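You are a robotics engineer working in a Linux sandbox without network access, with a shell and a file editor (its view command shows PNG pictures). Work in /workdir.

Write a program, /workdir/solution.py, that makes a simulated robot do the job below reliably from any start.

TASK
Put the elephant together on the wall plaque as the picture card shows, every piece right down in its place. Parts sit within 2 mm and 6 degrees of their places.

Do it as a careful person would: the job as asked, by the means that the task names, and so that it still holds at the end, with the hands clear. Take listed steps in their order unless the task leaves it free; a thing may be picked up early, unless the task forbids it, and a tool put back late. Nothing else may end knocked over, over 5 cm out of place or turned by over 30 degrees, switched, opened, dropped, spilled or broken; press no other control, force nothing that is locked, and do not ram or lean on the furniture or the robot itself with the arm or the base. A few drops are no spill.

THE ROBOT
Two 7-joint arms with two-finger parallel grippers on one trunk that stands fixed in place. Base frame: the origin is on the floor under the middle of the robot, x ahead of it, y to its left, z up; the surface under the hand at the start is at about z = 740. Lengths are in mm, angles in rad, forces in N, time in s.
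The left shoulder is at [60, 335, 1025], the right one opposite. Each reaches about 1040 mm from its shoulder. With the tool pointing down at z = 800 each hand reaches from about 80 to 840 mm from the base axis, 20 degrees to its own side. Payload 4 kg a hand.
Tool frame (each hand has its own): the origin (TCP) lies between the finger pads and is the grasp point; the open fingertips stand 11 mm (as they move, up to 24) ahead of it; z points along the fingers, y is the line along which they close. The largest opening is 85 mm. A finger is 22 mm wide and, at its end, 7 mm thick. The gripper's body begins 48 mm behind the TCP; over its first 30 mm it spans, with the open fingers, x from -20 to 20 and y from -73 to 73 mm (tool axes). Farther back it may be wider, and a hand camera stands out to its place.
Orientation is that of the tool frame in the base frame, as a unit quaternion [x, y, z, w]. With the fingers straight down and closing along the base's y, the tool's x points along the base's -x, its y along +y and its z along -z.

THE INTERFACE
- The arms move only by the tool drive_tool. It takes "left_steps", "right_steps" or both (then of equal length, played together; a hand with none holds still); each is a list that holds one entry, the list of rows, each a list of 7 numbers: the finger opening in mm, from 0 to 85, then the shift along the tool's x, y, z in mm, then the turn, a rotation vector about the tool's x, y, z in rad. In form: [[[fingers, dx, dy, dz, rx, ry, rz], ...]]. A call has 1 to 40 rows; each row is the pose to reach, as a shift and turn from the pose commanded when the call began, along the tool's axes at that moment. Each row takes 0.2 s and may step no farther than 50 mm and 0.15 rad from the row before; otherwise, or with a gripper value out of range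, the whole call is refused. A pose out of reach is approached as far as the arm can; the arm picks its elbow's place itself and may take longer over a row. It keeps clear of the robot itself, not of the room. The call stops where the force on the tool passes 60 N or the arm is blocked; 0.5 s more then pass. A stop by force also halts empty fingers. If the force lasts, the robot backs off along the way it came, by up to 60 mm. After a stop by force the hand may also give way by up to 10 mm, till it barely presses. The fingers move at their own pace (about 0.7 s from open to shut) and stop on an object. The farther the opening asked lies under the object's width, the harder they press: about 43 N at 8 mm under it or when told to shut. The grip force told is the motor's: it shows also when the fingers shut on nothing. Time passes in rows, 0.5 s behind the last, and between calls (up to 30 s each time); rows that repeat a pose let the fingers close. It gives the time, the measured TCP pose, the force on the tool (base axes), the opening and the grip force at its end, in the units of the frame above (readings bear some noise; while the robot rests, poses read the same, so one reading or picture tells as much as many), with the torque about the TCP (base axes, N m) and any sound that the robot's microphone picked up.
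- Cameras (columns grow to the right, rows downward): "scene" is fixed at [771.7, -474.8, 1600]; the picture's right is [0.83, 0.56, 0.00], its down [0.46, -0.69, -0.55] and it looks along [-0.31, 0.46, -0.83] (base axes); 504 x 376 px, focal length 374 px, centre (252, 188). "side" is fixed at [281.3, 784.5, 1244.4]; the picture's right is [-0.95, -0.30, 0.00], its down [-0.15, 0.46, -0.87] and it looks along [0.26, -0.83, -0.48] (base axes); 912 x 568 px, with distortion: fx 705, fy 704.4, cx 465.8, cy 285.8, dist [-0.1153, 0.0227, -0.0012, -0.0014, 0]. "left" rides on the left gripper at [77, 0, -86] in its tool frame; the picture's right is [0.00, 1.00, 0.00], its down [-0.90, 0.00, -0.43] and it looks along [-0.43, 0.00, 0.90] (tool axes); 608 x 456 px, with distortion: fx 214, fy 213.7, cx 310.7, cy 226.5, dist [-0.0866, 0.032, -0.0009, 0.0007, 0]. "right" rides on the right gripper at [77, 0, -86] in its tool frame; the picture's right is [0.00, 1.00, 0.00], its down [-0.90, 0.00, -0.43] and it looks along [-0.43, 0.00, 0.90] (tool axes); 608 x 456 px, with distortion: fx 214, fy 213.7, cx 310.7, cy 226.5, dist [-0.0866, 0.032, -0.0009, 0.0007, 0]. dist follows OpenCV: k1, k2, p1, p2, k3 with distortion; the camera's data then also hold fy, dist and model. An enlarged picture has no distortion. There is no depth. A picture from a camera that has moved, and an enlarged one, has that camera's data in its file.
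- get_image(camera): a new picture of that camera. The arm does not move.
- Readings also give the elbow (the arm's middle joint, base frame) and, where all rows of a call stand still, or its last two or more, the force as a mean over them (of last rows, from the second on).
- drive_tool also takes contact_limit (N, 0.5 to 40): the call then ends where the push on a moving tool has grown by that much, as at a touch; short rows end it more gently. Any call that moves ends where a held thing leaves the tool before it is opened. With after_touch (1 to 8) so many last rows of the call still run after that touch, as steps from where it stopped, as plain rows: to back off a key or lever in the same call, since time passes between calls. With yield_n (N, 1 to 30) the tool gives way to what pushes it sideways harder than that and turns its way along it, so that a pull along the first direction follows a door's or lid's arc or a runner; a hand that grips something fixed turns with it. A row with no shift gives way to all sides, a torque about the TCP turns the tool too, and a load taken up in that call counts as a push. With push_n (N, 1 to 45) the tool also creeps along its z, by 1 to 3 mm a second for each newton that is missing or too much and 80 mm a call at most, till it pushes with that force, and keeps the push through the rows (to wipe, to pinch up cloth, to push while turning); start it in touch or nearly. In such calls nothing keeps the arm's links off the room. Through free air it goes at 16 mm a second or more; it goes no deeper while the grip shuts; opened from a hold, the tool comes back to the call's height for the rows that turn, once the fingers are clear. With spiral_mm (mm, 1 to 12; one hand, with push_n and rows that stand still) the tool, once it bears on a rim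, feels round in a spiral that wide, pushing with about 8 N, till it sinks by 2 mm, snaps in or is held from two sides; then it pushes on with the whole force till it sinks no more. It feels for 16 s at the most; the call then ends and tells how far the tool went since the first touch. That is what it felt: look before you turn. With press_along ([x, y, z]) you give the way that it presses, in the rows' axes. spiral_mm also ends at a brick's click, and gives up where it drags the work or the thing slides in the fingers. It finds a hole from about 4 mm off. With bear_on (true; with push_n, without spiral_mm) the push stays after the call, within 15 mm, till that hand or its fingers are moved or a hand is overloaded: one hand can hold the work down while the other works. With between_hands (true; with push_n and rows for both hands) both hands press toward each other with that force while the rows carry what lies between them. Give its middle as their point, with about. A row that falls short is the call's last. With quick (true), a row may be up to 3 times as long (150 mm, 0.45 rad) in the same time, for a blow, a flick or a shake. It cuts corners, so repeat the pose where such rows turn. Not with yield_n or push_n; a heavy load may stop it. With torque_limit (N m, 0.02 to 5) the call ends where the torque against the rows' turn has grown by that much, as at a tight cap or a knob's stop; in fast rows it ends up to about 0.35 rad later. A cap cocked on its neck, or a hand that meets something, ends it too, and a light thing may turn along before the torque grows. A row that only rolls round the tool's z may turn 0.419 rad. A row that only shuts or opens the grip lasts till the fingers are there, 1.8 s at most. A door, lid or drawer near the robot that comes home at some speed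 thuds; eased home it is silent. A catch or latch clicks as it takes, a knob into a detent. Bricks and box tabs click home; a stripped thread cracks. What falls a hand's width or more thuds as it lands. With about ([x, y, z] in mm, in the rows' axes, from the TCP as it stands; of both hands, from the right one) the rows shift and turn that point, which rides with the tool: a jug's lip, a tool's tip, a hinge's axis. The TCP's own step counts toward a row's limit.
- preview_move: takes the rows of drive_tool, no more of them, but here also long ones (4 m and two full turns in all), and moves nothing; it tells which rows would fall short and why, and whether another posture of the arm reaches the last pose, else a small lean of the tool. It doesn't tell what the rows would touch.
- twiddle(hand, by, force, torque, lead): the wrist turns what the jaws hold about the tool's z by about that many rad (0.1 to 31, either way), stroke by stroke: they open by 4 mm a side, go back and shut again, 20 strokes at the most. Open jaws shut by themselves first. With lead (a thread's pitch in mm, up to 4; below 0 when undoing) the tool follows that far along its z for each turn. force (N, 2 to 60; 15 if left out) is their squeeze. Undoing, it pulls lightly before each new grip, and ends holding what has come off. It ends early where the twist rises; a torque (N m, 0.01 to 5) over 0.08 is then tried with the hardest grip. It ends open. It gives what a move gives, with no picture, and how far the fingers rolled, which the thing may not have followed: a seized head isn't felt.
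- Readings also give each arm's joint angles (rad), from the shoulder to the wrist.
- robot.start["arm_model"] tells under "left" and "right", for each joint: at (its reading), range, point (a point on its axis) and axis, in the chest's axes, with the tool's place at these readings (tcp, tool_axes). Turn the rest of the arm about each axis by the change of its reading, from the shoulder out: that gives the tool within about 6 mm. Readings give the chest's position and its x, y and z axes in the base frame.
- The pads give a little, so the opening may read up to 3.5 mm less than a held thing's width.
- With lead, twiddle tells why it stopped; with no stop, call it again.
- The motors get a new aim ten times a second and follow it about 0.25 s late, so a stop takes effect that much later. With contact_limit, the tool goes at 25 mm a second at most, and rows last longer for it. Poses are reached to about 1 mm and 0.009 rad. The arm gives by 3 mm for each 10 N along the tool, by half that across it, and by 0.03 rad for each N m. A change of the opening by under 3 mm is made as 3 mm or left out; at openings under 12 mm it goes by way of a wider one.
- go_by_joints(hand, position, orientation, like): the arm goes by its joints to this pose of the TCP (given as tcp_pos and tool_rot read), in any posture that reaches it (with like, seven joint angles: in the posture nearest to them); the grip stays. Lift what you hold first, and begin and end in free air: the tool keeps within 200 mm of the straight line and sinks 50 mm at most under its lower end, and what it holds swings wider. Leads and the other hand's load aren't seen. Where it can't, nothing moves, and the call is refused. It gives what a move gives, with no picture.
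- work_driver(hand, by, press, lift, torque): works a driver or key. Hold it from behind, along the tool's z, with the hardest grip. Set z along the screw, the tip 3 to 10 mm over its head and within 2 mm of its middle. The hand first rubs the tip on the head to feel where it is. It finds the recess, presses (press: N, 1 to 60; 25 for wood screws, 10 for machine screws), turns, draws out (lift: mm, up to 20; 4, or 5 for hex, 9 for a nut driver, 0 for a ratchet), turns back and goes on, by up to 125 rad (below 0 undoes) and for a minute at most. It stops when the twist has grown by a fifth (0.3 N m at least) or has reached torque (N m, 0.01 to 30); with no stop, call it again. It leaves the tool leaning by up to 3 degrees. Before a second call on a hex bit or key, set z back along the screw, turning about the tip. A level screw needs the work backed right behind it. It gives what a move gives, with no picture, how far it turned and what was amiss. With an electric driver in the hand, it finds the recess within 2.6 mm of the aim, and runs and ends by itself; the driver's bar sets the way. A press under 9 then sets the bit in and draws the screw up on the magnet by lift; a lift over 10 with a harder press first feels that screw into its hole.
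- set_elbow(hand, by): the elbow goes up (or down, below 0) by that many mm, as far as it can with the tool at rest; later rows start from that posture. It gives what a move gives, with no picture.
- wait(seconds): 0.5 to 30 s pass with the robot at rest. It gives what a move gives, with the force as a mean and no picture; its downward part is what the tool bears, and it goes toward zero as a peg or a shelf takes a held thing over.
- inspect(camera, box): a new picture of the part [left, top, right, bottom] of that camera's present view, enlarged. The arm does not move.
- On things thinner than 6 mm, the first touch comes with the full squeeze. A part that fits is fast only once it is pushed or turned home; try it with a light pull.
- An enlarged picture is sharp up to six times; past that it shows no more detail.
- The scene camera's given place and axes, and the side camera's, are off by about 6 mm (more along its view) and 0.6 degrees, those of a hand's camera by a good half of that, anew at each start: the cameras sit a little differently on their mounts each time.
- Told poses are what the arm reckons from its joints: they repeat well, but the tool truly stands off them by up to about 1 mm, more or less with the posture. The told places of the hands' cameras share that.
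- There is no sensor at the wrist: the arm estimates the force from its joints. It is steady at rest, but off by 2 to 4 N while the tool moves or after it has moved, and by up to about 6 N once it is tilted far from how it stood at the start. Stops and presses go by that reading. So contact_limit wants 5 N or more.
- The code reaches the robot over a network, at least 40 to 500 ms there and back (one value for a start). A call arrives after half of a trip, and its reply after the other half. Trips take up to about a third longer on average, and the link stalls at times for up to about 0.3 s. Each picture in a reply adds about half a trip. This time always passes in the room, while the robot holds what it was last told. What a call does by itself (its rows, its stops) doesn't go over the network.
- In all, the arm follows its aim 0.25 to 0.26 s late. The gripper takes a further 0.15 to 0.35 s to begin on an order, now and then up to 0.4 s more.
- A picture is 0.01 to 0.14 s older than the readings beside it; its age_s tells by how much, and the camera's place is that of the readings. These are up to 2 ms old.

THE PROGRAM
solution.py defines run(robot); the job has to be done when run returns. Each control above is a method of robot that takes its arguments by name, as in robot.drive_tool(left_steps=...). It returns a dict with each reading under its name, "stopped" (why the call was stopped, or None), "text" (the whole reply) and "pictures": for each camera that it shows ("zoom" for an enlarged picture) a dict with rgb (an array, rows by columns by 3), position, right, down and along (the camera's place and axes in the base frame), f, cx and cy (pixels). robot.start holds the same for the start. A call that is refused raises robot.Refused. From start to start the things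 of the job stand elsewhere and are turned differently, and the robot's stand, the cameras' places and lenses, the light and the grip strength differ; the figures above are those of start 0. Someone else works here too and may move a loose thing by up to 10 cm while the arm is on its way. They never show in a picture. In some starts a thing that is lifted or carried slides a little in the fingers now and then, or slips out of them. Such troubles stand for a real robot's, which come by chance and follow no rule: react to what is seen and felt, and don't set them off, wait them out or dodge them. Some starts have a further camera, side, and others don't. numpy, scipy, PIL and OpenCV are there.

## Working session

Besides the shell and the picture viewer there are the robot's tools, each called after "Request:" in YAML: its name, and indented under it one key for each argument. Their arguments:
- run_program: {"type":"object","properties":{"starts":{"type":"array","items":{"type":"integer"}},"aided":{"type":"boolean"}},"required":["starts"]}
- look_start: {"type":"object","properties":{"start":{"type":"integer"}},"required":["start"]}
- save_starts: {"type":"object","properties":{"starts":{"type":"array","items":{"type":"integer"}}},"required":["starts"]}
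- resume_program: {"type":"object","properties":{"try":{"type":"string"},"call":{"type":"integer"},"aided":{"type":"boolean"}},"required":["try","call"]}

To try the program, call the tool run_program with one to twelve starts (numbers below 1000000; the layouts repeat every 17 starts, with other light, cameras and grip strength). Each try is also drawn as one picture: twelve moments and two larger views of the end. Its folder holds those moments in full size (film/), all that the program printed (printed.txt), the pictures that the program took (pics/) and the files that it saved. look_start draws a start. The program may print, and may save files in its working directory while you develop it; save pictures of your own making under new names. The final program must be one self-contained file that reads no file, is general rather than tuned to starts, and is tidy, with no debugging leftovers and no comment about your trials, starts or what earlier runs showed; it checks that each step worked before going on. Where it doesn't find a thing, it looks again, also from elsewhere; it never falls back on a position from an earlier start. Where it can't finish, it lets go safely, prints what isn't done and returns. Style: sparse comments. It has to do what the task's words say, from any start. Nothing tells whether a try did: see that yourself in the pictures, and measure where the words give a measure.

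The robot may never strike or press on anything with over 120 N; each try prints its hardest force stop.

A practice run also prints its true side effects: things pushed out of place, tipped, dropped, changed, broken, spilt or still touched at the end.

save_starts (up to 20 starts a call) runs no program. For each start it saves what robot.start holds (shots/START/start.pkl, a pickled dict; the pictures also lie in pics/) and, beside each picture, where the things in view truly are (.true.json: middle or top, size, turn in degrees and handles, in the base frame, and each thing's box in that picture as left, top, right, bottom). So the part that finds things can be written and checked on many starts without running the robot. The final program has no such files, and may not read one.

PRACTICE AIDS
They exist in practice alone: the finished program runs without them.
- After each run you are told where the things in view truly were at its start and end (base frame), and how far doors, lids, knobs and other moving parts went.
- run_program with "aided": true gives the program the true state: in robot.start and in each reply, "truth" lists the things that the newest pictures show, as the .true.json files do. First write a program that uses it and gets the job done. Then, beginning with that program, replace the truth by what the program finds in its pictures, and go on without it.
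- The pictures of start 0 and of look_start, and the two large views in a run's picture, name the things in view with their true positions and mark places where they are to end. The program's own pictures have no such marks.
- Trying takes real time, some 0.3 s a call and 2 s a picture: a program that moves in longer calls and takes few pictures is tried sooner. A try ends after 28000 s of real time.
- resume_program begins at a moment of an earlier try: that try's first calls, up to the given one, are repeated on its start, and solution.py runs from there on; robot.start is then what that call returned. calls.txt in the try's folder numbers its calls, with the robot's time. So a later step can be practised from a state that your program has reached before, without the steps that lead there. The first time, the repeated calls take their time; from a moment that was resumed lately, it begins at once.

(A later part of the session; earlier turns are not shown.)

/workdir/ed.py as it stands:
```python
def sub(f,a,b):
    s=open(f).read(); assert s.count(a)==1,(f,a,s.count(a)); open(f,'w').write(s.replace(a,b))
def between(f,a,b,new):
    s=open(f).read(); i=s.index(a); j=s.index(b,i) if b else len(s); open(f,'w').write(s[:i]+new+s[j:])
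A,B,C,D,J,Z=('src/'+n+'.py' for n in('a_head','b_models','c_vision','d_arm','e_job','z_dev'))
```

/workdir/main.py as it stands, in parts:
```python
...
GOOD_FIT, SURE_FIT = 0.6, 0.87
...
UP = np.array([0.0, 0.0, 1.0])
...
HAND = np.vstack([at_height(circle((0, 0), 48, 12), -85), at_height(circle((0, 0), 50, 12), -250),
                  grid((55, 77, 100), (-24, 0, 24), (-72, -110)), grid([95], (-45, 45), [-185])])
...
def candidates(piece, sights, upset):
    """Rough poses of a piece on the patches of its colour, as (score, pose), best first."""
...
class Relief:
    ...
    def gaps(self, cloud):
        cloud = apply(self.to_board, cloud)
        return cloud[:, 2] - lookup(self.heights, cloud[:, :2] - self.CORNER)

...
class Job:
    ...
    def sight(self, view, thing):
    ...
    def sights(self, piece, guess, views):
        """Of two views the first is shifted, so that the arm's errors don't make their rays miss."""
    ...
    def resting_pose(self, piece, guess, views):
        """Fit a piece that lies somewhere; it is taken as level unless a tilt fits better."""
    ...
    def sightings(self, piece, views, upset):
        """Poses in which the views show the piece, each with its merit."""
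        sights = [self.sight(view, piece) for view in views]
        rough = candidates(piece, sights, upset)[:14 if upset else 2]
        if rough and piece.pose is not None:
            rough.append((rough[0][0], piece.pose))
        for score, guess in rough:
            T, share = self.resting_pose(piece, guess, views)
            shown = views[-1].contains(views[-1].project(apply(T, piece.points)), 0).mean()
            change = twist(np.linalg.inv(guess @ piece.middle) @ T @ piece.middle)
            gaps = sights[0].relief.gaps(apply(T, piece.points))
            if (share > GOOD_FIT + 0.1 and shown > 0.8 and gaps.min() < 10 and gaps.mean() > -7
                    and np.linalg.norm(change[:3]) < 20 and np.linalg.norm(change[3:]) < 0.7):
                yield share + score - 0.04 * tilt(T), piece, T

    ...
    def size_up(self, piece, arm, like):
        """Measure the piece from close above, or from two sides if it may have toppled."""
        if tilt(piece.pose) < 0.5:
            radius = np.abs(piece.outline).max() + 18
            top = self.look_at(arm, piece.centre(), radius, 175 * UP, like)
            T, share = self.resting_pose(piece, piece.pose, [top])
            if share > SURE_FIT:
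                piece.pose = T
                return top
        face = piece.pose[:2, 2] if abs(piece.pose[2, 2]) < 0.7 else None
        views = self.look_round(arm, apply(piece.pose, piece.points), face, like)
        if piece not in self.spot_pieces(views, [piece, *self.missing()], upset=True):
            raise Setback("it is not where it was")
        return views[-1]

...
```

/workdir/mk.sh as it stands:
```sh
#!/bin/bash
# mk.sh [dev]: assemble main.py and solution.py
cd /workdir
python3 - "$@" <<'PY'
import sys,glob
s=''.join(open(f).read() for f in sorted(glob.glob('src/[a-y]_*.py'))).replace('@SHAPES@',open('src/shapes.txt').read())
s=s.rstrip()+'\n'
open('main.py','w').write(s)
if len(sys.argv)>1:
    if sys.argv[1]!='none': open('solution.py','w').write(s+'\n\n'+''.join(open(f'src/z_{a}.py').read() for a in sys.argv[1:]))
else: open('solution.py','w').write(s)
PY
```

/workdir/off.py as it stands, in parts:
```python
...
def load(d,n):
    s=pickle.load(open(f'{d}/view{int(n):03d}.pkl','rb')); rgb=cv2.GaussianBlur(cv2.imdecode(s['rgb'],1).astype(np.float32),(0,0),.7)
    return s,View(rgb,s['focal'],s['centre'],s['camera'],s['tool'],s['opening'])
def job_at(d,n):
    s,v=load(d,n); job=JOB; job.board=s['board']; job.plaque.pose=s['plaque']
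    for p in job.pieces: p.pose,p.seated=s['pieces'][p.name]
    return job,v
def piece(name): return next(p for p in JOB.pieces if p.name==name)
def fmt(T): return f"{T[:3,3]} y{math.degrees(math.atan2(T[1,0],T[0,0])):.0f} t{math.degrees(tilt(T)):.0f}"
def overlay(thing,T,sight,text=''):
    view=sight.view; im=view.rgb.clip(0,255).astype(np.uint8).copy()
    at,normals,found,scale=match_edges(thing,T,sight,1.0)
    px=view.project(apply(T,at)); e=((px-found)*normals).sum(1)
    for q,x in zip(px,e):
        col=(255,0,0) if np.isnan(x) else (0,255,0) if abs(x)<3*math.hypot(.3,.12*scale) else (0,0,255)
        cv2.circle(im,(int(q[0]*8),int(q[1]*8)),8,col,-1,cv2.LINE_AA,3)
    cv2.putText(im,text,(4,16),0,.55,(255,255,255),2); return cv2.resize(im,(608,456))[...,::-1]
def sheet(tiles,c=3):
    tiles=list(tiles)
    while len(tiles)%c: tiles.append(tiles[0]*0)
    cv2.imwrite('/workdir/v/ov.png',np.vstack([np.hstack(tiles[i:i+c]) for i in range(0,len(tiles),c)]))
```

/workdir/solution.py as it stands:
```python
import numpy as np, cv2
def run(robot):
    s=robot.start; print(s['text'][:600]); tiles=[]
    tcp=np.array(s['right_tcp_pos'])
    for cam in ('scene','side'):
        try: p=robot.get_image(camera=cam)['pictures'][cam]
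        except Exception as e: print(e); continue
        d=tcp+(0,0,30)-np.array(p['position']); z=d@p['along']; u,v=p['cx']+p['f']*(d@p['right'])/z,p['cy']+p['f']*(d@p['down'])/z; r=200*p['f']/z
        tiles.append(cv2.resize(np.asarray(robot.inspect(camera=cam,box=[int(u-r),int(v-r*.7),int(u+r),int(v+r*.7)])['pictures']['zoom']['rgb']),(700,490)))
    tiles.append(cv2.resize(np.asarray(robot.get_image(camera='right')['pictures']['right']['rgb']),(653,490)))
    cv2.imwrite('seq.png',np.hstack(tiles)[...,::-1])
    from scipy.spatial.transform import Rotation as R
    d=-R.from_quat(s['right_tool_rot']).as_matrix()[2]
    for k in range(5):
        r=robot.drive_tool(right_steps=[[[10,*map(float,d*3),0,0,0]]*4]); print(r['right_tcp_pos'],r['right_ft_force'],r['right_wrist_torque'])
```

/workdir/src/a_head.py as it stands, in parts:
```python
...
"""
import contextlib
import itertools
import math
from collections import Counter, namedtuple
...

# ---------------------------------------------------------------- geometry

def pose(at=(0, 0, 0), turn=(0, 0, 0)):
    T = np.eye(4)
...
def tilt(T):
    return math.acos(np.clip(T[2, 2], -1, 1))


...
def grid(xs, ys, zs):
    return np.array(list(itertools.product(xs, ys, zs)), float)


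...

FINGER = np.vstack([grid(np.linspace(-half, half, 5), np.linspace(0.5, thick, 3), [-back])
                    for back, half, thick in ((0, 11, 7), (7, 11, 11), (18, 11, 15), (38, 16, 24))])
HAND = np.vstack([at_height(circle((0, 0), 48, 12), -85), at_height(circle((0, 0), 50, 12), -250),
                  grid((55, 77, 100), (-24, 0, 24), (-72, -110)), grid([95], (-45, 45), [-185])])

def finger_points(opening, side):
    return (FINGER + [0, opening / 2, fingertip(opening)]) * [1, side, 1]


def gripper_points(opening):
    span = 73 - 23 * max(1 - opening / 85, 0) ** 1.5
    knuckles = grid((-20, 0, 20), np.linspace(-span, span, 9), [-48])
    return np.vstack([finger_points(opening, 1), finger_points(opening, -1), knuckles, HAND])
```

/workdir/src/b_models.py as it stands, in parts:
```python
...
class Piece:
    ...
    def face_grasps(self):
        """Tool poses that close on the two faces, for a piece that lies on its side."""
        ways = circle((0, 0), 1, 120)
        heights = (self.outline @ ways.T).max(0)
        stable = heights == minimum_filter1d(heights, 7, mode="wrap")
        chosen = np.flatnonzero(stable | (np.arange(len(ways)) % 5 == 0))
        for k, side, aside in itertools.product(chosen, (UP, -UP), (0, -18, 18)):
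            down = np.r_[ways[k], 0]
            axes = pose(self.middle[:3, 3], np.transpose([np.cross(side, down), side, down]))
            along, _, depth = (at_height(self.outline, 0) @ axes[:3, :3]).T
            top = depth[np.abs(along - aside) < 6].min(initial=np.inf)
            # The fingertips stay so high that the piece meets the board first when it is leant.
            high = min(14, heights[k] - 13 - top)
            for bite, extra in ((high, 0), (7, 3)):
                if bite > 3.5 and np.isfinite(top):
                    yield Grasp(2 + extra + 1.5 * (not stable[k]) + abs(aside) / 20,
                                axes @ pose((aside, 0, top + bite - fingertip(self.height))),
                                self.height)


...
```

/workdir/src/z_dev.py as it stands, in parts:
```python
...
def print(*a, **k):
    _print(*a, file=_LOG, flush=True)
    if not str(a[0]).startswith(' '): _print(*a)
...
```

Request:
resume_program:
  try: "runs/020_start12"
  call: 333
  aided: true

```text
start 12: the program ran to its end; ended at 823 s after 10 calls; force stops 0; side effects: ep boss is still touched; ep hind leg is still touched; picture: runs/021_start12/film.png
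truly, at the start (base frame, mm): body piece middle [553.0, 243.0, 762.0], turned 167.0 degrees; head piece middle [542.0, -190.0, 762.0], turned -38.0 degrees; trunk piece middle [604.0, -292.0, 756.0], turned -65.0 degrees; front leg piece middle [653.0, 324.0, 756.0], turned 164.0 degrees; hind leg piece middle [660.0, -212.0, 756.0], turned -124.0 degrees; tail piece middle [676.0, 173.0, 756.0], turned -125.0 degrees; ear piece middle [774.0, 216.0, 753.0], turned 170.0 degrees; saddle cloth piece middle [728.0, -335.0, 753.0], turned -3.0 degrees; mirror boss middle [757.0, -273.0, 757.0], turned -102.0 degrees; wall plaque middle [640.0, -10.0, 754.0], turned -90.0 degrees; cream project board middle [690.0, -10.0, 744.0], turned -90.0 degrees
truly, at the end (base frame, mm): body piece middle [553.0, 243.0, 762.0], turned 167.0 degrees; head piece middle [542.0, -190.0, 762.0], turned -38.0 degrees; trunk piece middle [604.0, -292.0, 756.0], turned -65.0 degrees; front leg piece middle [653.0, 324.0, 756.0], turned 164.0 degrees; hind leg piece middle [660.0, -212.0, 756.0], turned -124.0 degrees; tail piece middle [639.0, 213.0, 756.0], turned -140.0 degrees; ear piece middle [774.0, 216.0, 753.0], turned 170.0 degrees; saddle cloth piece middle [728.0, -335.0, 753.0], turned -3.0 degrees; mirror boss middle [660.0, -286.0, 771.0], turned -156.0 degrees; wall plaque middle [639.0, -22.0, 754.0], turned -88.0 degrees; cream project board middle [690.0, -10.0, 744.0], turned -90.0 degrees; picture card middle [977.0, -37.0, 873.0], turned -90.0 degrees
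t: 812.4
left_tcp_pos: [380.0, 440.3, 1008.8]
left_tool_rot: [-0.479, 0.878, 0.0, 0.0]
left_ft_force: [-0.5, -0.3, -1.4]
left_wrist_torque: [-0.1, -0.01, -0.01]
left_opening: 85.3
left_grip_force: 0.1
left_joint angles: [-0.412, 0.12, -0.086, 1.857, 0.01, 1.166, 2.464]
left_elbow: [103.9, 355.0, 1442.9]
right_tcp_pos: [648.7, -266.7, 787.0]
right_tool_rot: [0.845, 0.211, 0.129, 0.474]
right_ft_force: [-0.7, -2.7, 0.6]
right_wrist_torque: [-0.08, -0.21, 0.31]
right_opening: 18.9
right_grip_force: 25.7
right_joint angles: [1.021, 1.276, 0.846, 1.485, 0.335, 0.712, -0.415]
right_elbow: [278.0, 10
[648.7, -266.6, 786.7] [-0.8, -3.9, 5.1] [0.1, -0.14, 0.29]
[648.6, -266.7, 786.7] [-1.6, -4.0, 10.3] [0.33, -0.03, 0.38]
[648.6, -266.8, 786.3] [-1.1, -4.0, 15.8] [0.59, 0.02, 0.36]
[648.8, -266.9, 785.6] [-2.4, -4.3, 20.2] [0.81, 0.12, 0.43]
[649.0, -267.0, 785.2] [-3.8, -5.0, 25.5] [1.08, 0.2, 0.51]
```

View /workdir/runs/021_start12/seq.png

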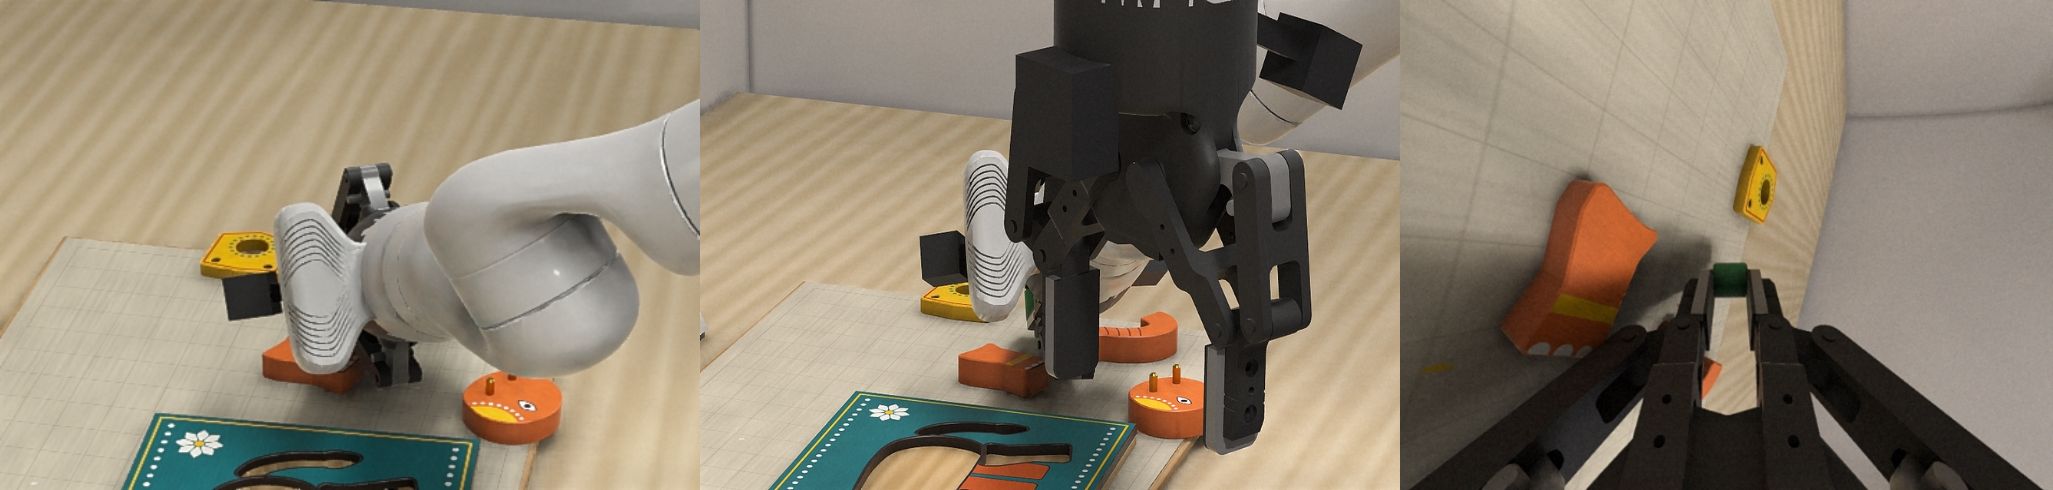

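```bash
cd /workdir && cat > e21.py <<'EOF'
exec(open('ed.py').read())
between(A,"FINGER = np.vstack(","HAND = ",'''FINGER = np.vstack([grid(np.linspace(-half, half, 5), np.linspace(0.5, thick, 3), [-back])
                    for back, half, thick in ((0, 11, 7), (7, 11, 11), (18, 11, 15), (28, 14, 20),
                                              (38, 16, 24))])
''')
between(A,"    span = 73 - 23","\n\n# ------",'''    finger = finger_points(opening, 1)
    knuckle = np.array([0, 73 - 23 * max(1 - opening / 85, 0) ** 1.5, -48])
    joints = [finger[-1] * (0, 1, 1), knuckle, knuckle - 10 * UP, (0, 48, -85)]
    links = np.vstack([np.linspace(a, b, 5)[1:] for a, b in zip(joints, joints[1:])])
    half = np.vstack([finger, grid((-20, 0, 20), (0, 18, 36), [-48]),
                      *(links + (x, 0, 0) for x in np.linspace(-20, 20, 5))])
    return np.vstack([half, half * (1, -1, 1), HAND])
''')
sub(A,"def gripper_points(opening):","@functools.lru_cache(512)\ndef gripper_points(opening):")
sub(A,"import contextlib\n","import contextlib\nimport functools\n")
sub(B,"1.5 * (not stable[k])","3.5 * (not stable[k])")
EOF
python3 e21.py && ./mk.sh none && python3 tplan.py | grep side; grep -n -E "cand tail True|^   pic" runs/020_start13/log.txt | tail -32 | cut -c1-150 | grep -B2 cand | grep -v "^--" | head -24
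```

```text
2440:   pic139 left f 518 eye [629. 321. 934.] call 494
2442:   pic140 left f 535 eye [557. 135. 935.] call 496
2443:   cand tail True [(np.float64(0.82), [593.0, 231.0], 0), (np.float64(0.75), [595.0, 231.0], 180), (np.float64(0.73), [591.0, 235.0], 20), (np.fl
2630:   pic146 right f 662 eye [636. 189. 945.] call 521
2632:   pic147 right f 529 eye [576.  -3. 945.] call 523
2633:   cand tail True [(np.float64(0.81), [610.0, 101.0], 90), (np.float64(0.8), [610.0, 102.0], 115), (np.float64(0.78), [609.0, 87.0], 115), (np.fl
2677:   pic149 right f 766 eye [615. 174. 945.] call 527
2679:   pic150 right f 562 eye [632. -25. 946.] call 529
2680:   cand tail True [(np.float64(0.81), [611.0, 100.0], 90), (np.float64(0.8), [611.0, 100.0], 115), (np.float64(0.77), [611.0, 86.0], 115), (np.flTraceback (most recent call last):
  File "/workdir/e21.py", line 6, in <module>
    between(A,"    span = 73 - 23","\n\n# ------",'''    finger = finger_points(opening, 1)
    ~~~~~~~^^^^^^^^^^^^^^^^^^^^^^^^^^^^^^^^^^^^^^^^^^^^^^^^^^^^^^^^^^^^^^^^^^^^^^^^^^^^^^^^
        knuckle = np.array([0, 73 - 23 * max(1 - opening / 85, 0) ** 1.5, -48])
        ^^^^^^^^^^^^^^^^^^^^^^^^^^^^^^^^^^^^^^^^^^^^^^^^^^^^^^^^^^^^^^^^^^^^^^^
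    ...<4 lines>...
        return np.vstack([half, half * (1, -1, 1), HAND])
        ^^^^^^^^^^^^^^^^^^^^^^^^^^^^^^^^^^^^^^^^^^^^^^^^^
    ''')
    ^^^^
  File "<string>", line 4, in between
ValueError: substring not found
```

```bash
cd /workdir && sed -i 's|between(A,"    span = 73 - 23","\\n\\n# ------",|between(A,"    span = 73 - 23",None,|' e21.py && python3 e21.py && echo "" >> src/a_head.py && echo "" >> src/a_head.py && ./mk.sh none && tail -22 src/a_head.py && python3 tplan.py | grep side; cat > t16.py <<'EOF'
exec(open('off.py').read())
tiles=[]
for d,n,name in(('runs/020_start13',146,'tail'),('runs/020_start13',149,'tail')):
    job,v=job_at(d,n+1); p=piece(name); p.pose=None; vs=[load(d,n)[1],v]
    r=[]
    for sc,g in candidates(p,[job.sight(x,p) for x in vs],True)[:14]:
        T,s=job.resting_pose(p,g,vs); r.append((sc,s,T,g))
    print(d,n,[(float(round(e[0],2)),float(round(e[1],2)),round(math.degrees(tilt(e[3]))),round(math.degrees(tilt(e[2])))) for e in r]); sc,s2,T,g=max(r,key=lambda e:e[1]); print('   best',fmt(T))
    for s in job.sights(p,T,vs):
        im=overlay(p,T,s,f'{s2:.2f}').copy(); tiles.append(im)
sheet(tiles,2)
EOF
python3 t16.py
```

```text
FINGER = np.vstack([grid(np.linspace(-half, half, 5), np.linspace(0.5, thick, 3), [-back])
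                    for back, half, thick in ((0, 11, 7), (7, 11, 11), (18, 11, 15), (28, 14, 20),
                                              (38, 16, 24))])
HAND = np.vstack([at_height(circle((0, 0), 48, 12), -85), at_height(circle((0, 0), 50, 12), -250),
                  grid((55, 77, 100), (-24, 0, 24), (-72, -110)), grid([95], (-45, 45), [-185])])


def finger_points(opening, side):
    return (FINGER + [0, opening / 2, fingertip(opening)]) * [1, side, 1]


@functools.lru_cache(512)
def gripper_points(opening):
    finger = finger_points(opening, 1)
    knuckle = np.array([0, 73 - 23 * max(1 - opening / 85, 0) ** 1.5, -48])
    joints = [finger[-1] * (0, 1, 1), knuckle, knuckle - 10 * UP, (0, 48, -85)]
    links = np.vstack([np.linspace(a, b, 5)[1:] for a, b in zip(joints, joints[1:])])
    half = np.vstack([finger, grid((-20, 0, 20), (0, 18, 36), [-48]),
                      *(links + (x, 0, 0) for x in np.linspace(-20, 20, 5))])
    return np.vstack([half, half * (1, -1, 1), HAND])


tail side F31 F31 F31 F31 F31 F31 F31 F31 0.1s
trunk side F31 F31 F31 F31 F31 F31 F31 F31 0.1s
head side F31 F31 F31 F31 F31 F31 F31 F31 0.1s
body side F31 F31 F31 F31 F31 F31 F31 F31 0.1s
front leg side F31 F31 F31 F31 F31 F31 F31 F31 0.1s
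hind leg side F31 F31 F31 F31 F31 F31 F31 F31 0.1s
ear side F31 F31 F31 F31 F31 F31 F31 F31 0.1s
saddle cloth side F31 F31 F31 F31 F31 F31 F31 F31 0.1s
mirror boss side F31 F31 F31 F31 P31 F31 F31 F31 0.1s
runs/020_start13 146 [(0.81, 0.66, 90, 90), (0.8, 0.65, 115, 90), (0.78, 0.37, 115, 97), (0.78, 0.15, 180, 180), (0.76, 0.2, 115, 131), (0.75, 0.19, 90, 134), (0.74, 0.28, 180, 153), (0.74, 0.3, 115, 47), (0.73, 0.34, 115, 90), (0.73, 0.15, 115, 134), (0.72, 0.33, 90, 90), (0.72, 0.29, 90, 46), (0.72, 0.01, 66, 70), (0.72, 0.3, 90, 47)]
   best [609.6 101.9 762.5] y168 t90
runs/020_start13 149 [(0.81, 0.67, 90, 90), (0.8, 0.38, 115, 90), (0.77, 0.2, 115, 129), (0.76, 0.12, 180, 180), (0.76, 0.18, 115, 90), (0.75, 0.15, 90, 135), (0.74, 0.13, 115, 90), (0.73, 0.24, 66, 44), (0.73, 0.67, 115, 90), (0.72, 0.67, 66, 90), (0.72, 0.25, 90, 46), (0.72, 0.29, 115, 90), (0.72, 0.18, 66, 44), (0.72, 0.18, 180, 144)]
   best [609.8 102.  762.9] y168 t90
```

View /workdir/v/ov.png

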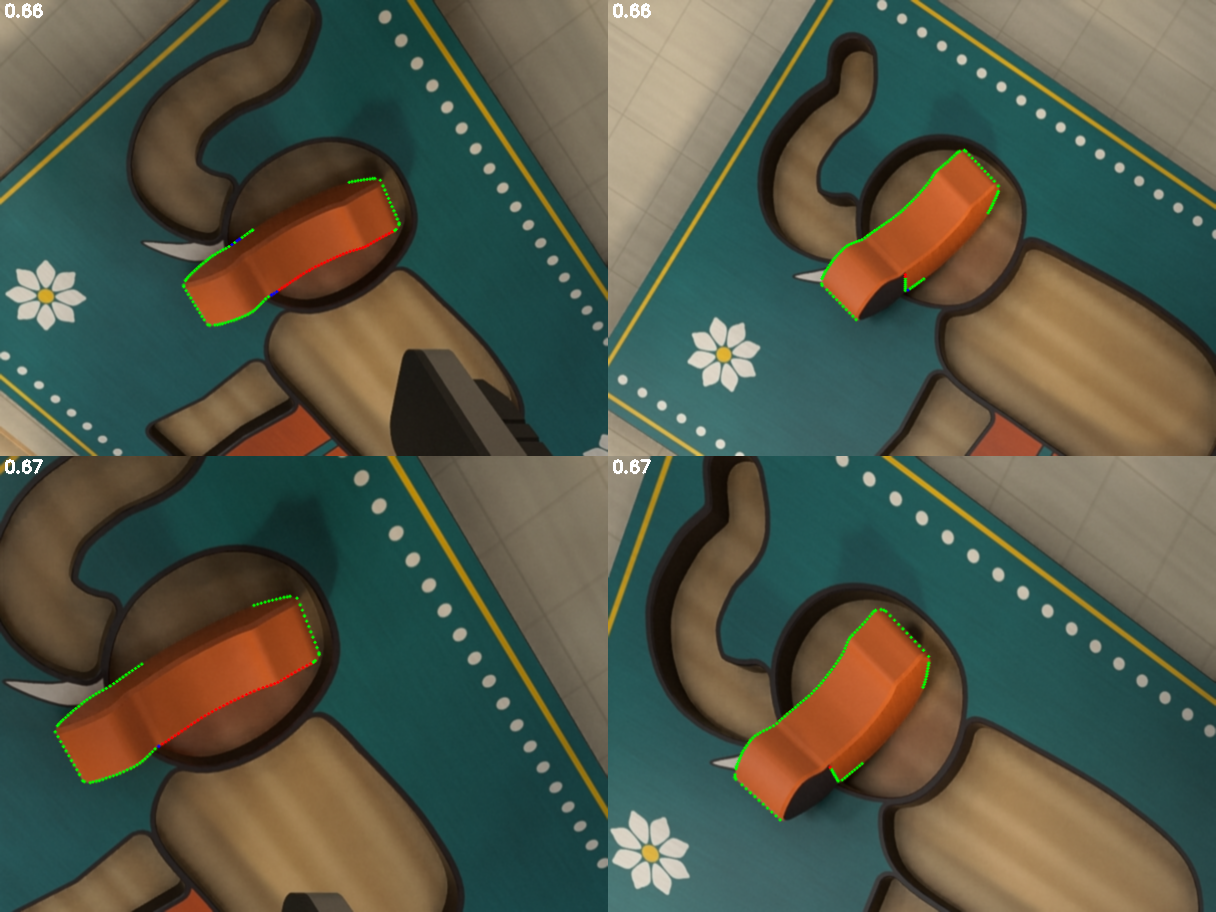

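```bash
cd /workdir && cat > e22.py <<'EOF'
exec(open('ed.py').read())
sub(J,"""            if (share > GOOD_FIT + 0.1 and shown > 0.8 and gaps.min() < 10 and gaps.mean() > -7
""","""            if (share > GOOD_FIT + 0.1 * (len(views) == 1) and shown > 0.8
                    and gaps.min() < 10 and gaps.mean() > -7
""")
EOF
python3 e22.py && sed -i 's/^DROPS = .*/DROPS = [0, 0, 8, 4, 0, 1]/' src/z_drop2.py && ./mk.sh dev drop2
```

```text
(no output)
```

Request:
run_program:
  starts: [8,12,7]
  aided: true

```text
start 8: the program ran to its end; ended at 746 s after 340 calls; force stops 0; side effects: none; picture: runs/022_start8/film.png
truly, at the start (base frame, mm): body piece middle [501.0, 242.0, 762.0], turned -27.0 degrees; head piece middle [530.0, -150.0, 762.0], turned -140.0 degrees; trunk piece middle [551.0, -301.0, 756.0], turned -153.0 degrees; front leg piece middle [610.0, 336.0, 756.0], turned -10.0 degrees; hind leg piece middle [640.0, -156.0, 756.0], turned 100.0 degrees; tail piece middle [640.0, 243.0, 756.0], turned -57.0 degrees; ear piece middle [739.0, 256.0, 753.0], turned -73.0 degrees; saddle cloth piece middle [715.0, -249.0, 753.0], turned -75.0 degrees; mirror boss middle [451.0, -146.0, 750.0], turned 85.0 degrees; wall plaque middle [590.0, 40.0, 754.0], turned -90.0 degrees; cream project board middle [640.0, 40.0, 744.0], turned -90.0 degrees
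truly, at the end (base frame, mm): body piece middle [501.0, 242.0, 762.0], turned -27.0 degrees; head piece middle [530.0, -150.0, 762.0], turned -140.0 degrees; trunk piece middle [509.0, 361.0, 756.0], turned 66.0 degrees; front leg piece middle [624.0, 296.0, 756.0], turned -8.0 degrees; hind leg piece middle [640.0, -156.0, 756.0], turned 100.0 degrees; tail piece middle [613.0, 234.0, 756.0], turned -120.0 degrees; ear piece middle [739.0, 256.0, 753.0], turned -73.0 degrees; saddle cloth piece middle [715.0, -249.0, 753.0], turned -75.0 degrees; mirror boss middle [573.0, -122.0, 757.0], turned -1.0 degrees
STORY tail 0 90boat F 0 97
STORY tail 0 90boat F 90boat F 0 179
STORY mirror boss 90 F 0 206
STORY front leg 0 0 261
STORY tail 21 [there is no way to take it @265] 0 276
STORY trunk 0 93 F 0 337
Not in place: tail, trunk, head, body, front leg, hind leg, ear, saddle cloth, mirror boss
calls 340 pics 98 cpu 179.354384244

start 12: the program ran to its end; ended at 642 s after 267 calls; force stops 0; side effects: none; picture: runs/022_start12/film.png
truly, at the start (base frame, mm): body piece middle [553.0, 243.0, 762.0], turned 167.0 degrees; head piece middle [542.0, -190.0, 762.0], turned -38.0 degrees; trunk piece middle [604.0, -292.0, 756.0], turned -65.0 degrees; front leg piece middle [653.0, 324.0, 756.0], turned 164.0 degrees; hind leg piece middle [660.0, -212.0, 756.0], turned -124.0 degrees; tail piece middle [676.0, 173.0, 756.0], turned -125.0 degrees; ear piece middle [774.0, 216.0, 753.0], turned 170.0 degrees; saddle cloth piece middle [728.0, -335.0, 753.0], turned -3.0 degrees; mirror boss middle [757.0, -273.0, 757.0], turned -102.0 degrees; wall plaque middle [640.0, -10.0, 754.0], turned -90.0 degrees; cream project board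 middle [690.0, -10.0, 744.0], turned -90.0 degrees
truly, at the end (base frame, mm): body piece middle [553.0, 243.0, 762.0], turned 167.0 degrees; head piece middle [542.0, -190.0, 762.0], turned -38.0 degrees; trunk piece middle [588.0, -332.0, 756.0], turned -102.0 degrees; front leg piece middle [674.0, 298.0, 756.0], turned 152.0 degrees; hind leg piece middle [660.0, -212.0, 756.0], turned -124.0 degrees; tail piece middle [686.0, 227.0, 756.0], turned -158.0 degrees; ear piece middle [774.0, 216.0, 753.0], turned 170.0 degrees; saddle cloth piece middle [728.0, -335.0, 753.0], turned -3.0 degrees; mirror boss middle [768.0, -283.0, 757.0], turned -74.0 degrees
STORY tail 0 90arch F 0 97
STORY tail 0 0 127
STORY mirror boss 0 0 158
STORY front leg 0 0 189
STORY tail 0 0 219
STORY trunk 0 [it is not where it was @254] 0 265
Not in place: tail, trunk, head, body, front leg, hind leg, ear, saddle cloth, mirror boss
calls 267 pics 74 cpu 105.863181211

start 7: the program ran to its end; ended at 576 s after 253 calls; force stops 0; side effects: none; picture: runs/022_start7/film.png
truly, at the start (base frame, mm): body piece middle [502.0, 355.0, 762.0], turned -11.0 degrees; head piece middle [506.0, -96.0, 762.0], turned 133.0 degrees; trunk piece middle [511.0, -207.0, 756.0], turned -57.0 degrees; front leg piece middle [610.0, 386.0, 756.0], turned -10.0 degrees; hind leg piece middle [647.0, -77.0, 756.0], turned -91.0 degrees; tail piece middle [626.0, 273.0, 756.0], turned -125.0 degrees; ear piece middle [727.0, 350.0, 753.0], turned 175.0 degrees; saddle cloth piece middle [634.0, -185.0, 753.0], turned -55.0 degrees; mirror boss middle [703.0, -201.0, 757.0], turned -65.0 degrees; wall plaque middle [590.0, 90.0, 754.0], turned -90.0 degrees; cream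 project board middle [640.0, 90.0, 744.0], turned -90.0 degrees
truly, at the end (base frame, mm): body piece middle [502.0, 355.0, 762.0], turned -11.0 degrees; head piece middle [506.0, -96.0, 762.0], turned 133.0 degrees; trunk piece middle [521.0, -169.0, 756.0], turned -58.0 degrees; front leg piece middle [604.0, 412.0, 756.0], turned -40.0 degrees; hind leg piece middle [647.0, -77.0, 756.0], turned -91.0 degrees; tail piece middle [535.0, 282.0, 756.0], turned -133.0 degrees; ear piece middle [727.0, 350.0, 753.0], turned 175.0 degrees; saddle cloth piece middle [634.0, -185.0, 753.0], turned -55.0 degrees; mirror boss middle [702.0, -218.0, 757.0], turned -82.0 degrees
STORY tail 0 0 73
STORY tail 0 0 104
STORY mirror boss 0 0 135
STORY front leg 0 0 166
STORY tail 0 90boat F 0 224
STORY trunk 0 [it slipped out of the fingers @239] 0 251
Not in place: tail, trunk, head, body, front leg, hind leg, ear, saddle cloth, mirror boss
calls 253 pics 72 cpu 105.532154554
```

```bash
cd /workdir && cat > e23.py <<'EOF'
exec(open('ed.py').read())
sub(J,"            if share > SURE_FIT:\n","            if share > SURE_FIT and tilt(T) < 0.3:\n")
EOF
python3 e23.py && ./mk.sh dev; rm -rf src_bak4; cp -r src src_bak4; df -h /workdir | tail -1; du -sh runs
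```

```text
/dev/vda        252G  9.6G   72G  12% /
7.9G	runs
```

Request:
run_program:
  starts: [17,19,20,21,22,23,24,25,26,27]
  aided: true

```text
start 17: the program ran to its end; ended at 878 s after 439 calls; force stops 0; side effects: none; picture: runs/023_start17/film.png
truly, at the start (base frame, mm): body piece middle [468.0, 219.0, 761.0], turned 168.0 degrees; head piece middle [530.0, -150.0, 762.0], turned -140.0 degrees; trunk piece middle [480.0, -291.0, 756.0], turned 91.0 degrees; front leg piece middle [610.0, 336.0, 756.0], turned -10.0 degrees; hind leg piece middle [615.0, -146.0, 756.0], turned 50.0 degrees; tail piece middle [626.0, 223.0, 756.0], turned -125.0 degrees; ear piece middle [728.0, 249.0, 753.0], turned -44.0 degrees; saddle cloth piece middle [638.0, -299.0, 753.0], turned 149.0 degrees; mirror boss middle [762.0, -242.0, 757.0], turned 43.0 degrees; wall plaque middle [590.0, 40.0, 754.0], turned -90.0 degrees; cream project board middle [640.0, 40.0, 744.0], turned -90.0 degrees
truly, at the end (base frame, mm): body piece middle [607.0, 19.0, 768.0], turned -90.0 degrees; head piece middle [619.0, 89.0, 768.0], turned -90.0 degrees; trunk piece middle [620.0, 130.0, 762.0], turned -90.0 degrees; front leg piece middle [551.0, 51.0, 762.0], turned -90.0 degrees; hind leg piece middle [552.0, -20.0, 762.0], turned -90.0 degrees; tail piece middle [592.0, -47.0, 762.0], turned -90.0 degrees; ear piece middle [616.0, 72.0, 776.0], turned -90.0 degrees; saddle cloth piece middle [610.0, 15.0, 776.0], turned -90.0 degrees; mirror boss middle [604.0, 16.0, 780.0], turned 42.0 degrees
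tail: it slipped out of the fingers; looking again
tail: the fingers did not close on it; looking again
The elephant is together.
calls 439 pics 148 cpu 122.827498198

start 19: the program ran to its end; ended at 521 s after 293 calls; force stops 0; side effects: none; picture: runs/023_start19/film.png
truly, at the start (base frame, mm): body piece middle [485.0, 335.0, 762.0], turned 125.0 degrees; head piece middle [519.0, -81.0, 762.0], turned -96.0 degrees; trunk piece middle [479.0, -258.0, 755.0], turned 109.0 degrees; front leg piece middle [610.0, 386.0, 756.0], turned -10.0 degrees; hind leg piece middle [596.0, -76.0, 756.0], turned -178.0 degrees; tail piece middle [617.0, 303.0, 756.0], turned -89.0 degrees; ear piece middle [723.0, 329.0, 753.0], turned 139.0 degrees; saddle cloth piece middle [677.0, -203.0, 753.0], turned -132.0 degrees; mirror boss middle [558.0, -233.0, 757.0], turned -93.0 degrees; wall plaque middle [590.0, 90.0, 754.0], turned -90.0 degrees; cream project board middle [640.0, 90.0, 744.0], turned -90.0 degrees
truly, at the end (base frame, mm): body piece middle [607.0, 69.0, 768.0], turned -90.0 degrees; head piece middle [620.0, 139.0, 768.0], turned -90.0 degrees; trunk piece middle [620.0, 180.0, 762.0], turned -90.0 degrees; front leg piece middle [551.0, 102.0, 762.0], turned -90.0 degrees; hind leg piece middle [552.0, 29.0, 762.0], turned -90.0 degrees; tail piece middle [593.0, 3.0, 762.0], turned -90.0 degrees; ear piece middle [615.0, 123.0, 776.0], turned -90.0 degrees; saddle cloth piece middle [609.0, 65.0, 776.0], turned -90.0 degrees; mirror boss middle [604.0, 65.0, 780.0], turned -93.0 degrees
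The elephant is together.
calls 293 pics 103 cpu 30.479761294

start 20: the program ran to its end; ended at 474 s after 297 calls; force stops 0; side effects: none; picture: runs/023_start20/film.png
truly, at the start (base frame, mm): body piece middle [505.0, 282.0, 762.0], turned -151.0 degrees; head piece middle [520.0, -171.0, 762.0], turned -163.0 degrees; trunk piece middle [488.0, -262.0, 756.0], turned 20.0 degrees; front leg piece middle [610.0, 336.0, 756.0], turned -10.0 degrees; hind leg piece middle [615.0, -146.0, 756.0], turned 50.0 degrees; tail piece middle [626.0, 223.0, 756.0], turned -125.0 degrees; ear piece middle [726.0, 308.0, 753.0], turned -163.0 degrees; saddle cloth piece middle [634.0, -235.0, 753.0], turned -55.0 degrees; mirror boss middle [753.0, -191.0, 757.0], turned -81.0 degrees; wall plaque middle [590.0, 40.0, 754.0], turned -90.0 degrees; cream project board middle [640.0, 40.0, 744.0], turned -90.0 degrees
truly, at the end (base frame, mm): body piece middle [606.0, 20.0, 768.0], turned -90.0 degrees; head piece middle [619.0, 90.0, 768.0], turned -90.0 degrees; trunk piece middle [619.0, 130.0, 762.0], turned -90.0 degrees; front leg piece middle [551.0, 52.0, 762.0], turned -90.0 degrees; hind leg piece middle [551.0, -20.0, 762.0], turned -90.0 degrees; tail piece middle [593.0, -46.0, 762.0], turned -89.0 degrees; ear piece middle [615.0, 74.0, 776.0], turned -90.0 degrees; saddle cloth piece middle [609.0, 16.0, 776.0], turned -90.0 degrees; mirror boss middle [604.0, 16.0, 780.0], turned -81.0 degrees
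tail: it slipped out of the fingers; looking again
The elephant is together.
calls 297 pics 107 cpu 34.815531915

start 21: the program ran to its end; ended at 499 s after 311 calls; force stops 0; side effects: none; picture: runs/023_start21/film.png
truly, at the start (base frame, mm): body piece middle [518.0, 392.0, 762.0], turned -127.0 degrees; head piece middle [463.0, -119.0, 759.0], turned 84.0 degrees; trunk piece middle [516.0, -194.0, 756.0], turned 114.0 degrees; front leg piece middle [610.0, 436.0, 756.0], turned -10.0 degrees; hind leg piece middle [615.0, -46.0, 756.0], turned 50.0 degrees; tail piece middle [625.0, 323.0, 756.0], turned -125.0 degrees; ear piece middle [762.0, 364.0, 753.0], turned -127.0 degrees; saddle cloth piece middle [653.0, -206.0, 752.0], turned 105.0 degrees; mirror boss middle [776.0, -137.0, 757.0], turned -73.0 degrees; wall plaque middle [590.0, 140.0, 754.0], turned -90.0 degrees; cream project board middle [640.0, 140.0, 744.0], turned -90.0 degrees
truly, at the end (base frame, mm): body piece middle [606.0, 119.0, 768.0], turned -90.0 degrees; head piece middle [619.0, 189.0, 768.0], turned -90.0 degrees; trunk piece middle [619.0, 230.0, 762.0], turned -90.0 degrees; front leg piece middle [552.0, 151.0, 762.0], turned -90.0 degrees; hind leg piece middle [552.0, 79.0, 762.0], turned -90.0 degrees; tail piece middle [593.0, 54.0, 762.0], turned -90.0 degrees; ear piece middle [615.0, 173.0, 776.0], turned -90.0 degrees; saddle cloth piece middle [609.0, 115.0, 776.0], turned -90.0 degrees; mirror boss middle [604.0, 115.0, 780.0], turned -73.0 degrees; wall plaque middle [590.0, 140.0, 754.0], turned -90.0 degrees
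trunk: it slipped out of the fingers; looking again
body: it slipped out of the fingers; looking again
The elephant is together.
calls 311 pics 111 cpu 38.04171056

start 22: the program ran to its end; ended at 949 s after 437 calls; force stops 0; side effects: none; picture: runs/023_start22/film.png
truly, at the start (base frame, mm): body piece middle [518.0, 316.0, 762.0], turned 130.0 degrees; head piece middle [500.0, -135.0, 762.0], turned -69.0 degrees; trunk piece middle [496.0, -277.0, 756.0], turned 98.0 degrees; front leg piece middle [610.0, 336.0, 756.0], turned -10.0 degrees; hind leg piece middle [615.0, -146.0, 756.0], turned 50.0 degrees; tail piece middle [654.0, 216.0, 756.0], turned 92.0 degrees; ear piece middle [741.0, 291.0, 753.0], turned -80.0 degrees; saddle cloth piece middle [668.0, -235.0, 753.0], turned -59.0 degrees; mirror boss middle [764.0, -209.0, 757.0], turned 157.0 degrees; wall plaque middle [590.0, 40.0, 754.0], turned -90.0 degrees; cream project board middle [640.0, 40.0, 744.0], turned -90.0 degrees
truly, at the end (base frame, mm): body piece middle [606.0, 18.0, 768.0], turned -90.0 degrees; head piece middle [619.0, 88.0, 768.0], turned -90.0 degrees; trunk piece middle [619.0, 129.0, 762.0], turned -90.0 degrees; front leg piece middle [551.0, 50.0, 762.0], turned -90.0 degrees; hind leg piece middle [552.0, -22.0, 762.0], turned -90.0 degrees; tail piece middle [592.0, -48.0, 762.0], turned -90.0 degrees; ear piece middle [615.0, 71.0, 776.0], turned -90.0 degrees; saddle cloth piece middle [609.0, 14.0, 776.0], turned -90.0 degrees; mirror boss middle [604.0, 14.0, 780.0], turned 157.0 degrees
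tail: it slipped out of the fingers; looking again
tail: it slipped out of the fingers; looking again
trunk: it slipped out of the fingers; looking again
head: it slipped out of the fingers; looking again
The elephant is together.
calls 437 pics 142 cpu 105.124656681

start 23: the program ran to its end; ended at 427 s after 265 calls; force stops 0; side effects: none; picture: runs/023_start23/film.png
truly, at the start (base frame, mm): body piece middle [568.0, 185.0, 762.0], turned -30.0 degrees; head piece middle [516.0, -196.0, 760.0], turned -67.0 degrees; trunk piece middle [582.0, -324.0, 756.0], turned 123.0 degrees; front leg piece middle [660.0, 286.0, 756.0], turned -10.0 degrees; hind leg piece middle [650.0, -178.0, 756.0], turned -97.0 degrees; tail piece middle [750.0, 161.0, 756.0], turned -146.0 degrees; ear piece middle [771.0, 246.0, 753.0], turned -148.0 degrees; saddle cloth piece middle [684.0, -285.0, 753.0], turned -55.0 degrees; mirror boss middle [808.0, -281.0, 757.0], turned 107.0 degrees; wall plaque middle [640.0, -10.0, 754.0], turned -90.0 degrees
truly, at the end (base frame, mm): body piece middle [656.0, -30.0, 768.0], turned -90.0 degrees; head piece middle [669.0, 39.0, 768.0], turned -90.0 degrees; trunk piece middle [670.0, 81.0, 762.0], turned -90.0 degrees; front leg piece middle [602.0, 1.0, 762.0], turned -90.0 degrees; hind leg piece middle [602.0, -70.0, 762.0], turned -90.0 degrees; tail piece middle [643.0, -96.0, 762.0], turned -90.0 degrees; ear piece middle [665.0, 23.0, 776.0], turned -90.0 degrees; saddle cloth piece middle [659.0, -34.0, 776.0], turned -91.0 degrees; mirror boss middle [654.0, -33.0, 780.0], turned 107.0 degrees
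The elephant is together.
calls 265 pics 96 cpu 24.803026162

start 24: the program ran to its end; ended at 484 s after 306 calls; force stops 0; side effects: none; picture: runs/023_start24/film.png
truly, at the start (base frame, mm): body piece middle [502.0, 355.0, 762.0], turned -11.0 degrees; head piece middle [506.0, -96.0, 762.0], turned 133.0 degrees; trunk piece middle [511.0, -207.0, 756.0], turned -57.0 degrees; front leg piece middle [610.0, 386.0, 756.0], turned -10.0 degrees; hind leg piece middle [647.0, -77.0, 756.0], turned -91.0 degrees; tail piece middle [626.0, 273.0, 756.0], turned -125.0 degrees; ear piece middle [727.0, 350.0, 753.0], turned 175.0 degrees; saddle cloth piece middle [634.0, -185.0, 753.0], turned -55.0 degrees; mirror boss middle [703.0, -201.0, 757.0], turned -65.0 degrees; wall plaque middle [590.0, 90.0, 754.0], turned -90.0 degrees; cream project board middle [640.0, 90.0, 744.0], turned -90.0 degrees
truly, at the end (base frame, mm): body piece middle [606.0, 69.0, 768.0], turned -90.0 degrees; head piece middle [619.0, 139.0, 768.0], turned -90.0 degrees; trunk piece middle [619.0, 180.0, 762.0], turned -90.0 degrees; front leg piece middle [551.0, 101.0, 762.0], turned -90.0 degrees; hind leg piece middle [552.0, 29.0, 762.0], turned -90.0 degrees; tail piece middle [592.0, 3.0, 762.0], turned -90.0 degrees; ear piece middle [615.0, 123.0, 776.0], turned -91.0 degrees; saddle cloth piece middle [609.0, 65.0, 776.0], turned -90.0 degrees; mirror boss middle [604.0, 65.0, 780.0], turned -65.0 degrees
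ear: it is not where it was; looking again
ear: it slipped out of the fingers; looking again
The elephant is together.
calls 306 pics 109 cpu 31.820061143

start 25: the program ran to its end; ended at 440 s after 290 calls; force stops 0; side effects: none; picture: runs/023_start25/film.png
truly, at the start (base frame, mm): body piece middle [501.0, 242.0, 762.0], turned -27.0 degrees; head piece middle [530.0, -150.0, 762.0], turned -140.0 degrees; trunk piece middle [551.0, -301.0, 756.0], turned -153.0 degrees; front leg piece middle [610.0, 336.0, 756.0], turned -10.0 degrees; hind leg piece middle [640.0, -156.0, 756.0], turned 100.0 degrees; tail piece middle [640.0, 243.0, 756.0], turned -57.0 degrees; ear piece middle [739.0, 256.0, 753.0], turned -73.0 degrees; saddle cloth piece middle [715.0, -249.0, 753.0], turned -75.0 degrees; mirror boss middle [451.0, -146.0, 750.0], turned 85.0 degrees; wall plaque middle [590.0, 40.0, 754.0], turned -90.0 degrees; cream project board middle [640.0, 40.0, 744.0], turned -90.0 degrees
truly, at the end (base frame, mm): body piece middle [607.0, 19.0, 768.0], turned -90.0 degrees; head piece middle [620.0, 89.0, 768.0], turned -90.0 degrees; trunk piece middle [620.0, 131.0, 762.0], turned -90.0 degrees; front leg piece middle [552.0, 51.0, 762.0], turned -90.0 degrees; hind leg piece middle [553.0, -20.0, 762.0], turned -90.0 degrees; tail piece middle [593.0, -46.0, 762.0], turned -90.0 degrees; ear piece middle [616.0, 73.0, 776.0], turned -90.0 degrees; saddle cloth piece middle [609.0, 15.0, 776.0], turned -90.0 degrees; mirror boss middle [604.0, 15.0, 780.0], turned 30.0 degrees
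The elephant is together.
calls 290 pics 100 cpu 28.096867605

start 26: the program ran to its end; ended at 604 s after 311 calls; force stops 0; side effects: none; picture: runs/023_start26/film.png
truly, at the start (base frame, mm): body piece middle [522.0, 291.0, 762.0], turned 103.0 degrees; head piece middle [510.0, -169.0, 762.0], turned -176.0 degrees; trunk piece middle [517.0, -264.0, 756.0], turned 112.0 degrees; front leg piece middle [597.0, 375.0, 756.0], turned 26.0 degrees; hind leg piece middle [615.0, -146.0, 756.0], turned 50.0 degrees; tail piece middle [626.0, 223.0, 756.0], turned -125.0 degrees; ear piece middle [739.0, 307.0, 753.0], turned -6.0 degrees; saddle cloth piece middle [659.0, -291.0, 753.0], turned -135.0 degrees; mirror boss middle [653.0, -211.0, 757.0], turned 111.0 degrees; wall plaque middle [590.0, 40.0, 754.0], turned -90.0 degrees; cream project board middle [640.0, 40.0, 744.0], turned -90.0 degrees
truly, at the end (base frame, mm): body piece middle [606.0, 19.0, 768.0], turned -90.0 degrees; head piece middle [619.0, 89.0, 768.0], turned -90.0 degrees; trunk piece middle [620.0, 131.0, 762.0], turned -90.0 degrees; front leg piece middle [552.0, 52.0, 762.0], turned -90.0 degrees; hind leg piece middle [552.0, -20.0, 762.0], turned -91.0 degrees; tail piece middle [593.0, -47.0, 762.0], turned -90.0 degrees; ear piece middle [615.0, 73.0, 776.0], turned -90.0 degrees; saddle cloth piece middle [609.0, 16.0, 776.0], turned -90.0 degrees; mirror boss middle [604.0, 16.0, 780.0], turned 112.0 degrees
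head: it slipped out of the fingers; looking again
The elephant is together.
calls 311 pics 108 cpu 34.960782664

start 27: the program ran to its end; ended at 455 s after 281 calls; force stops 0; side effects: none; picture: runs/023_start27/film.png
truly, at the start (base frame, mm): body piece middle [463.0, 235.0, 760.0], turned -47.0 degrees; head piece middle [485.0, -144.0, 762.0], turned -44.0 degrees; trunk piece middle [490.0, -308.0, 754.0], turned 144.0 degrees; front leg piece middle [610.0, 336.0, 756.0], turned -10.0 degrees; hind leg piece middle [658.0, -177.0, 756.0], turned 127.0 degrees; tail piece middle [626.0, 223.0, 756.0], turned -125.0 degrees; ear piece middle [702.0, 271.0, 753.0], turned -119.0 degrees; saddle cloth piece middle [669.0, -253.0, 753.0], turned 5.0 degrees; mirror boss middle [773.0, -232.0, 757.0], turned -125.0 degrees; wall plaque middle [590.0, 40.0, 754.0], turned -90.0 degrees; cream project board middle [640.0, 40.0, 744.0], turned -90.0 degrees
truly, at the end (base frame, mm): body piece middle [607.0, 20.0, 768.0], turned -90.0 degrees; head piece middle [620.0, 90.0, 768.0], turned -90.0 degrees; trunk piece middle [620.0, 130.0, 762.0], turned -90.0 degrees; front leg piece middle [552.0, 52.0, 762.0], turned -90.0 degrees; hind leg piece middle [552.0, -21.0, 762.0], turned -90.0 degrees; tail piece middle [593.0, -47.0, 762.0], turned -90.0 degrees; ear piece middle [616.0, 74.0, 776.0], turned -91.0 degrees; saddle cloth piece middle [610.0, 16.0, 776.0], turned -90.0 degrees; mirror boss middle [604.0, 16.0, 780.0], turned -124.0 degrees
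The elephant is together.
calls 281 pics 101 cpu 36.97260221
```

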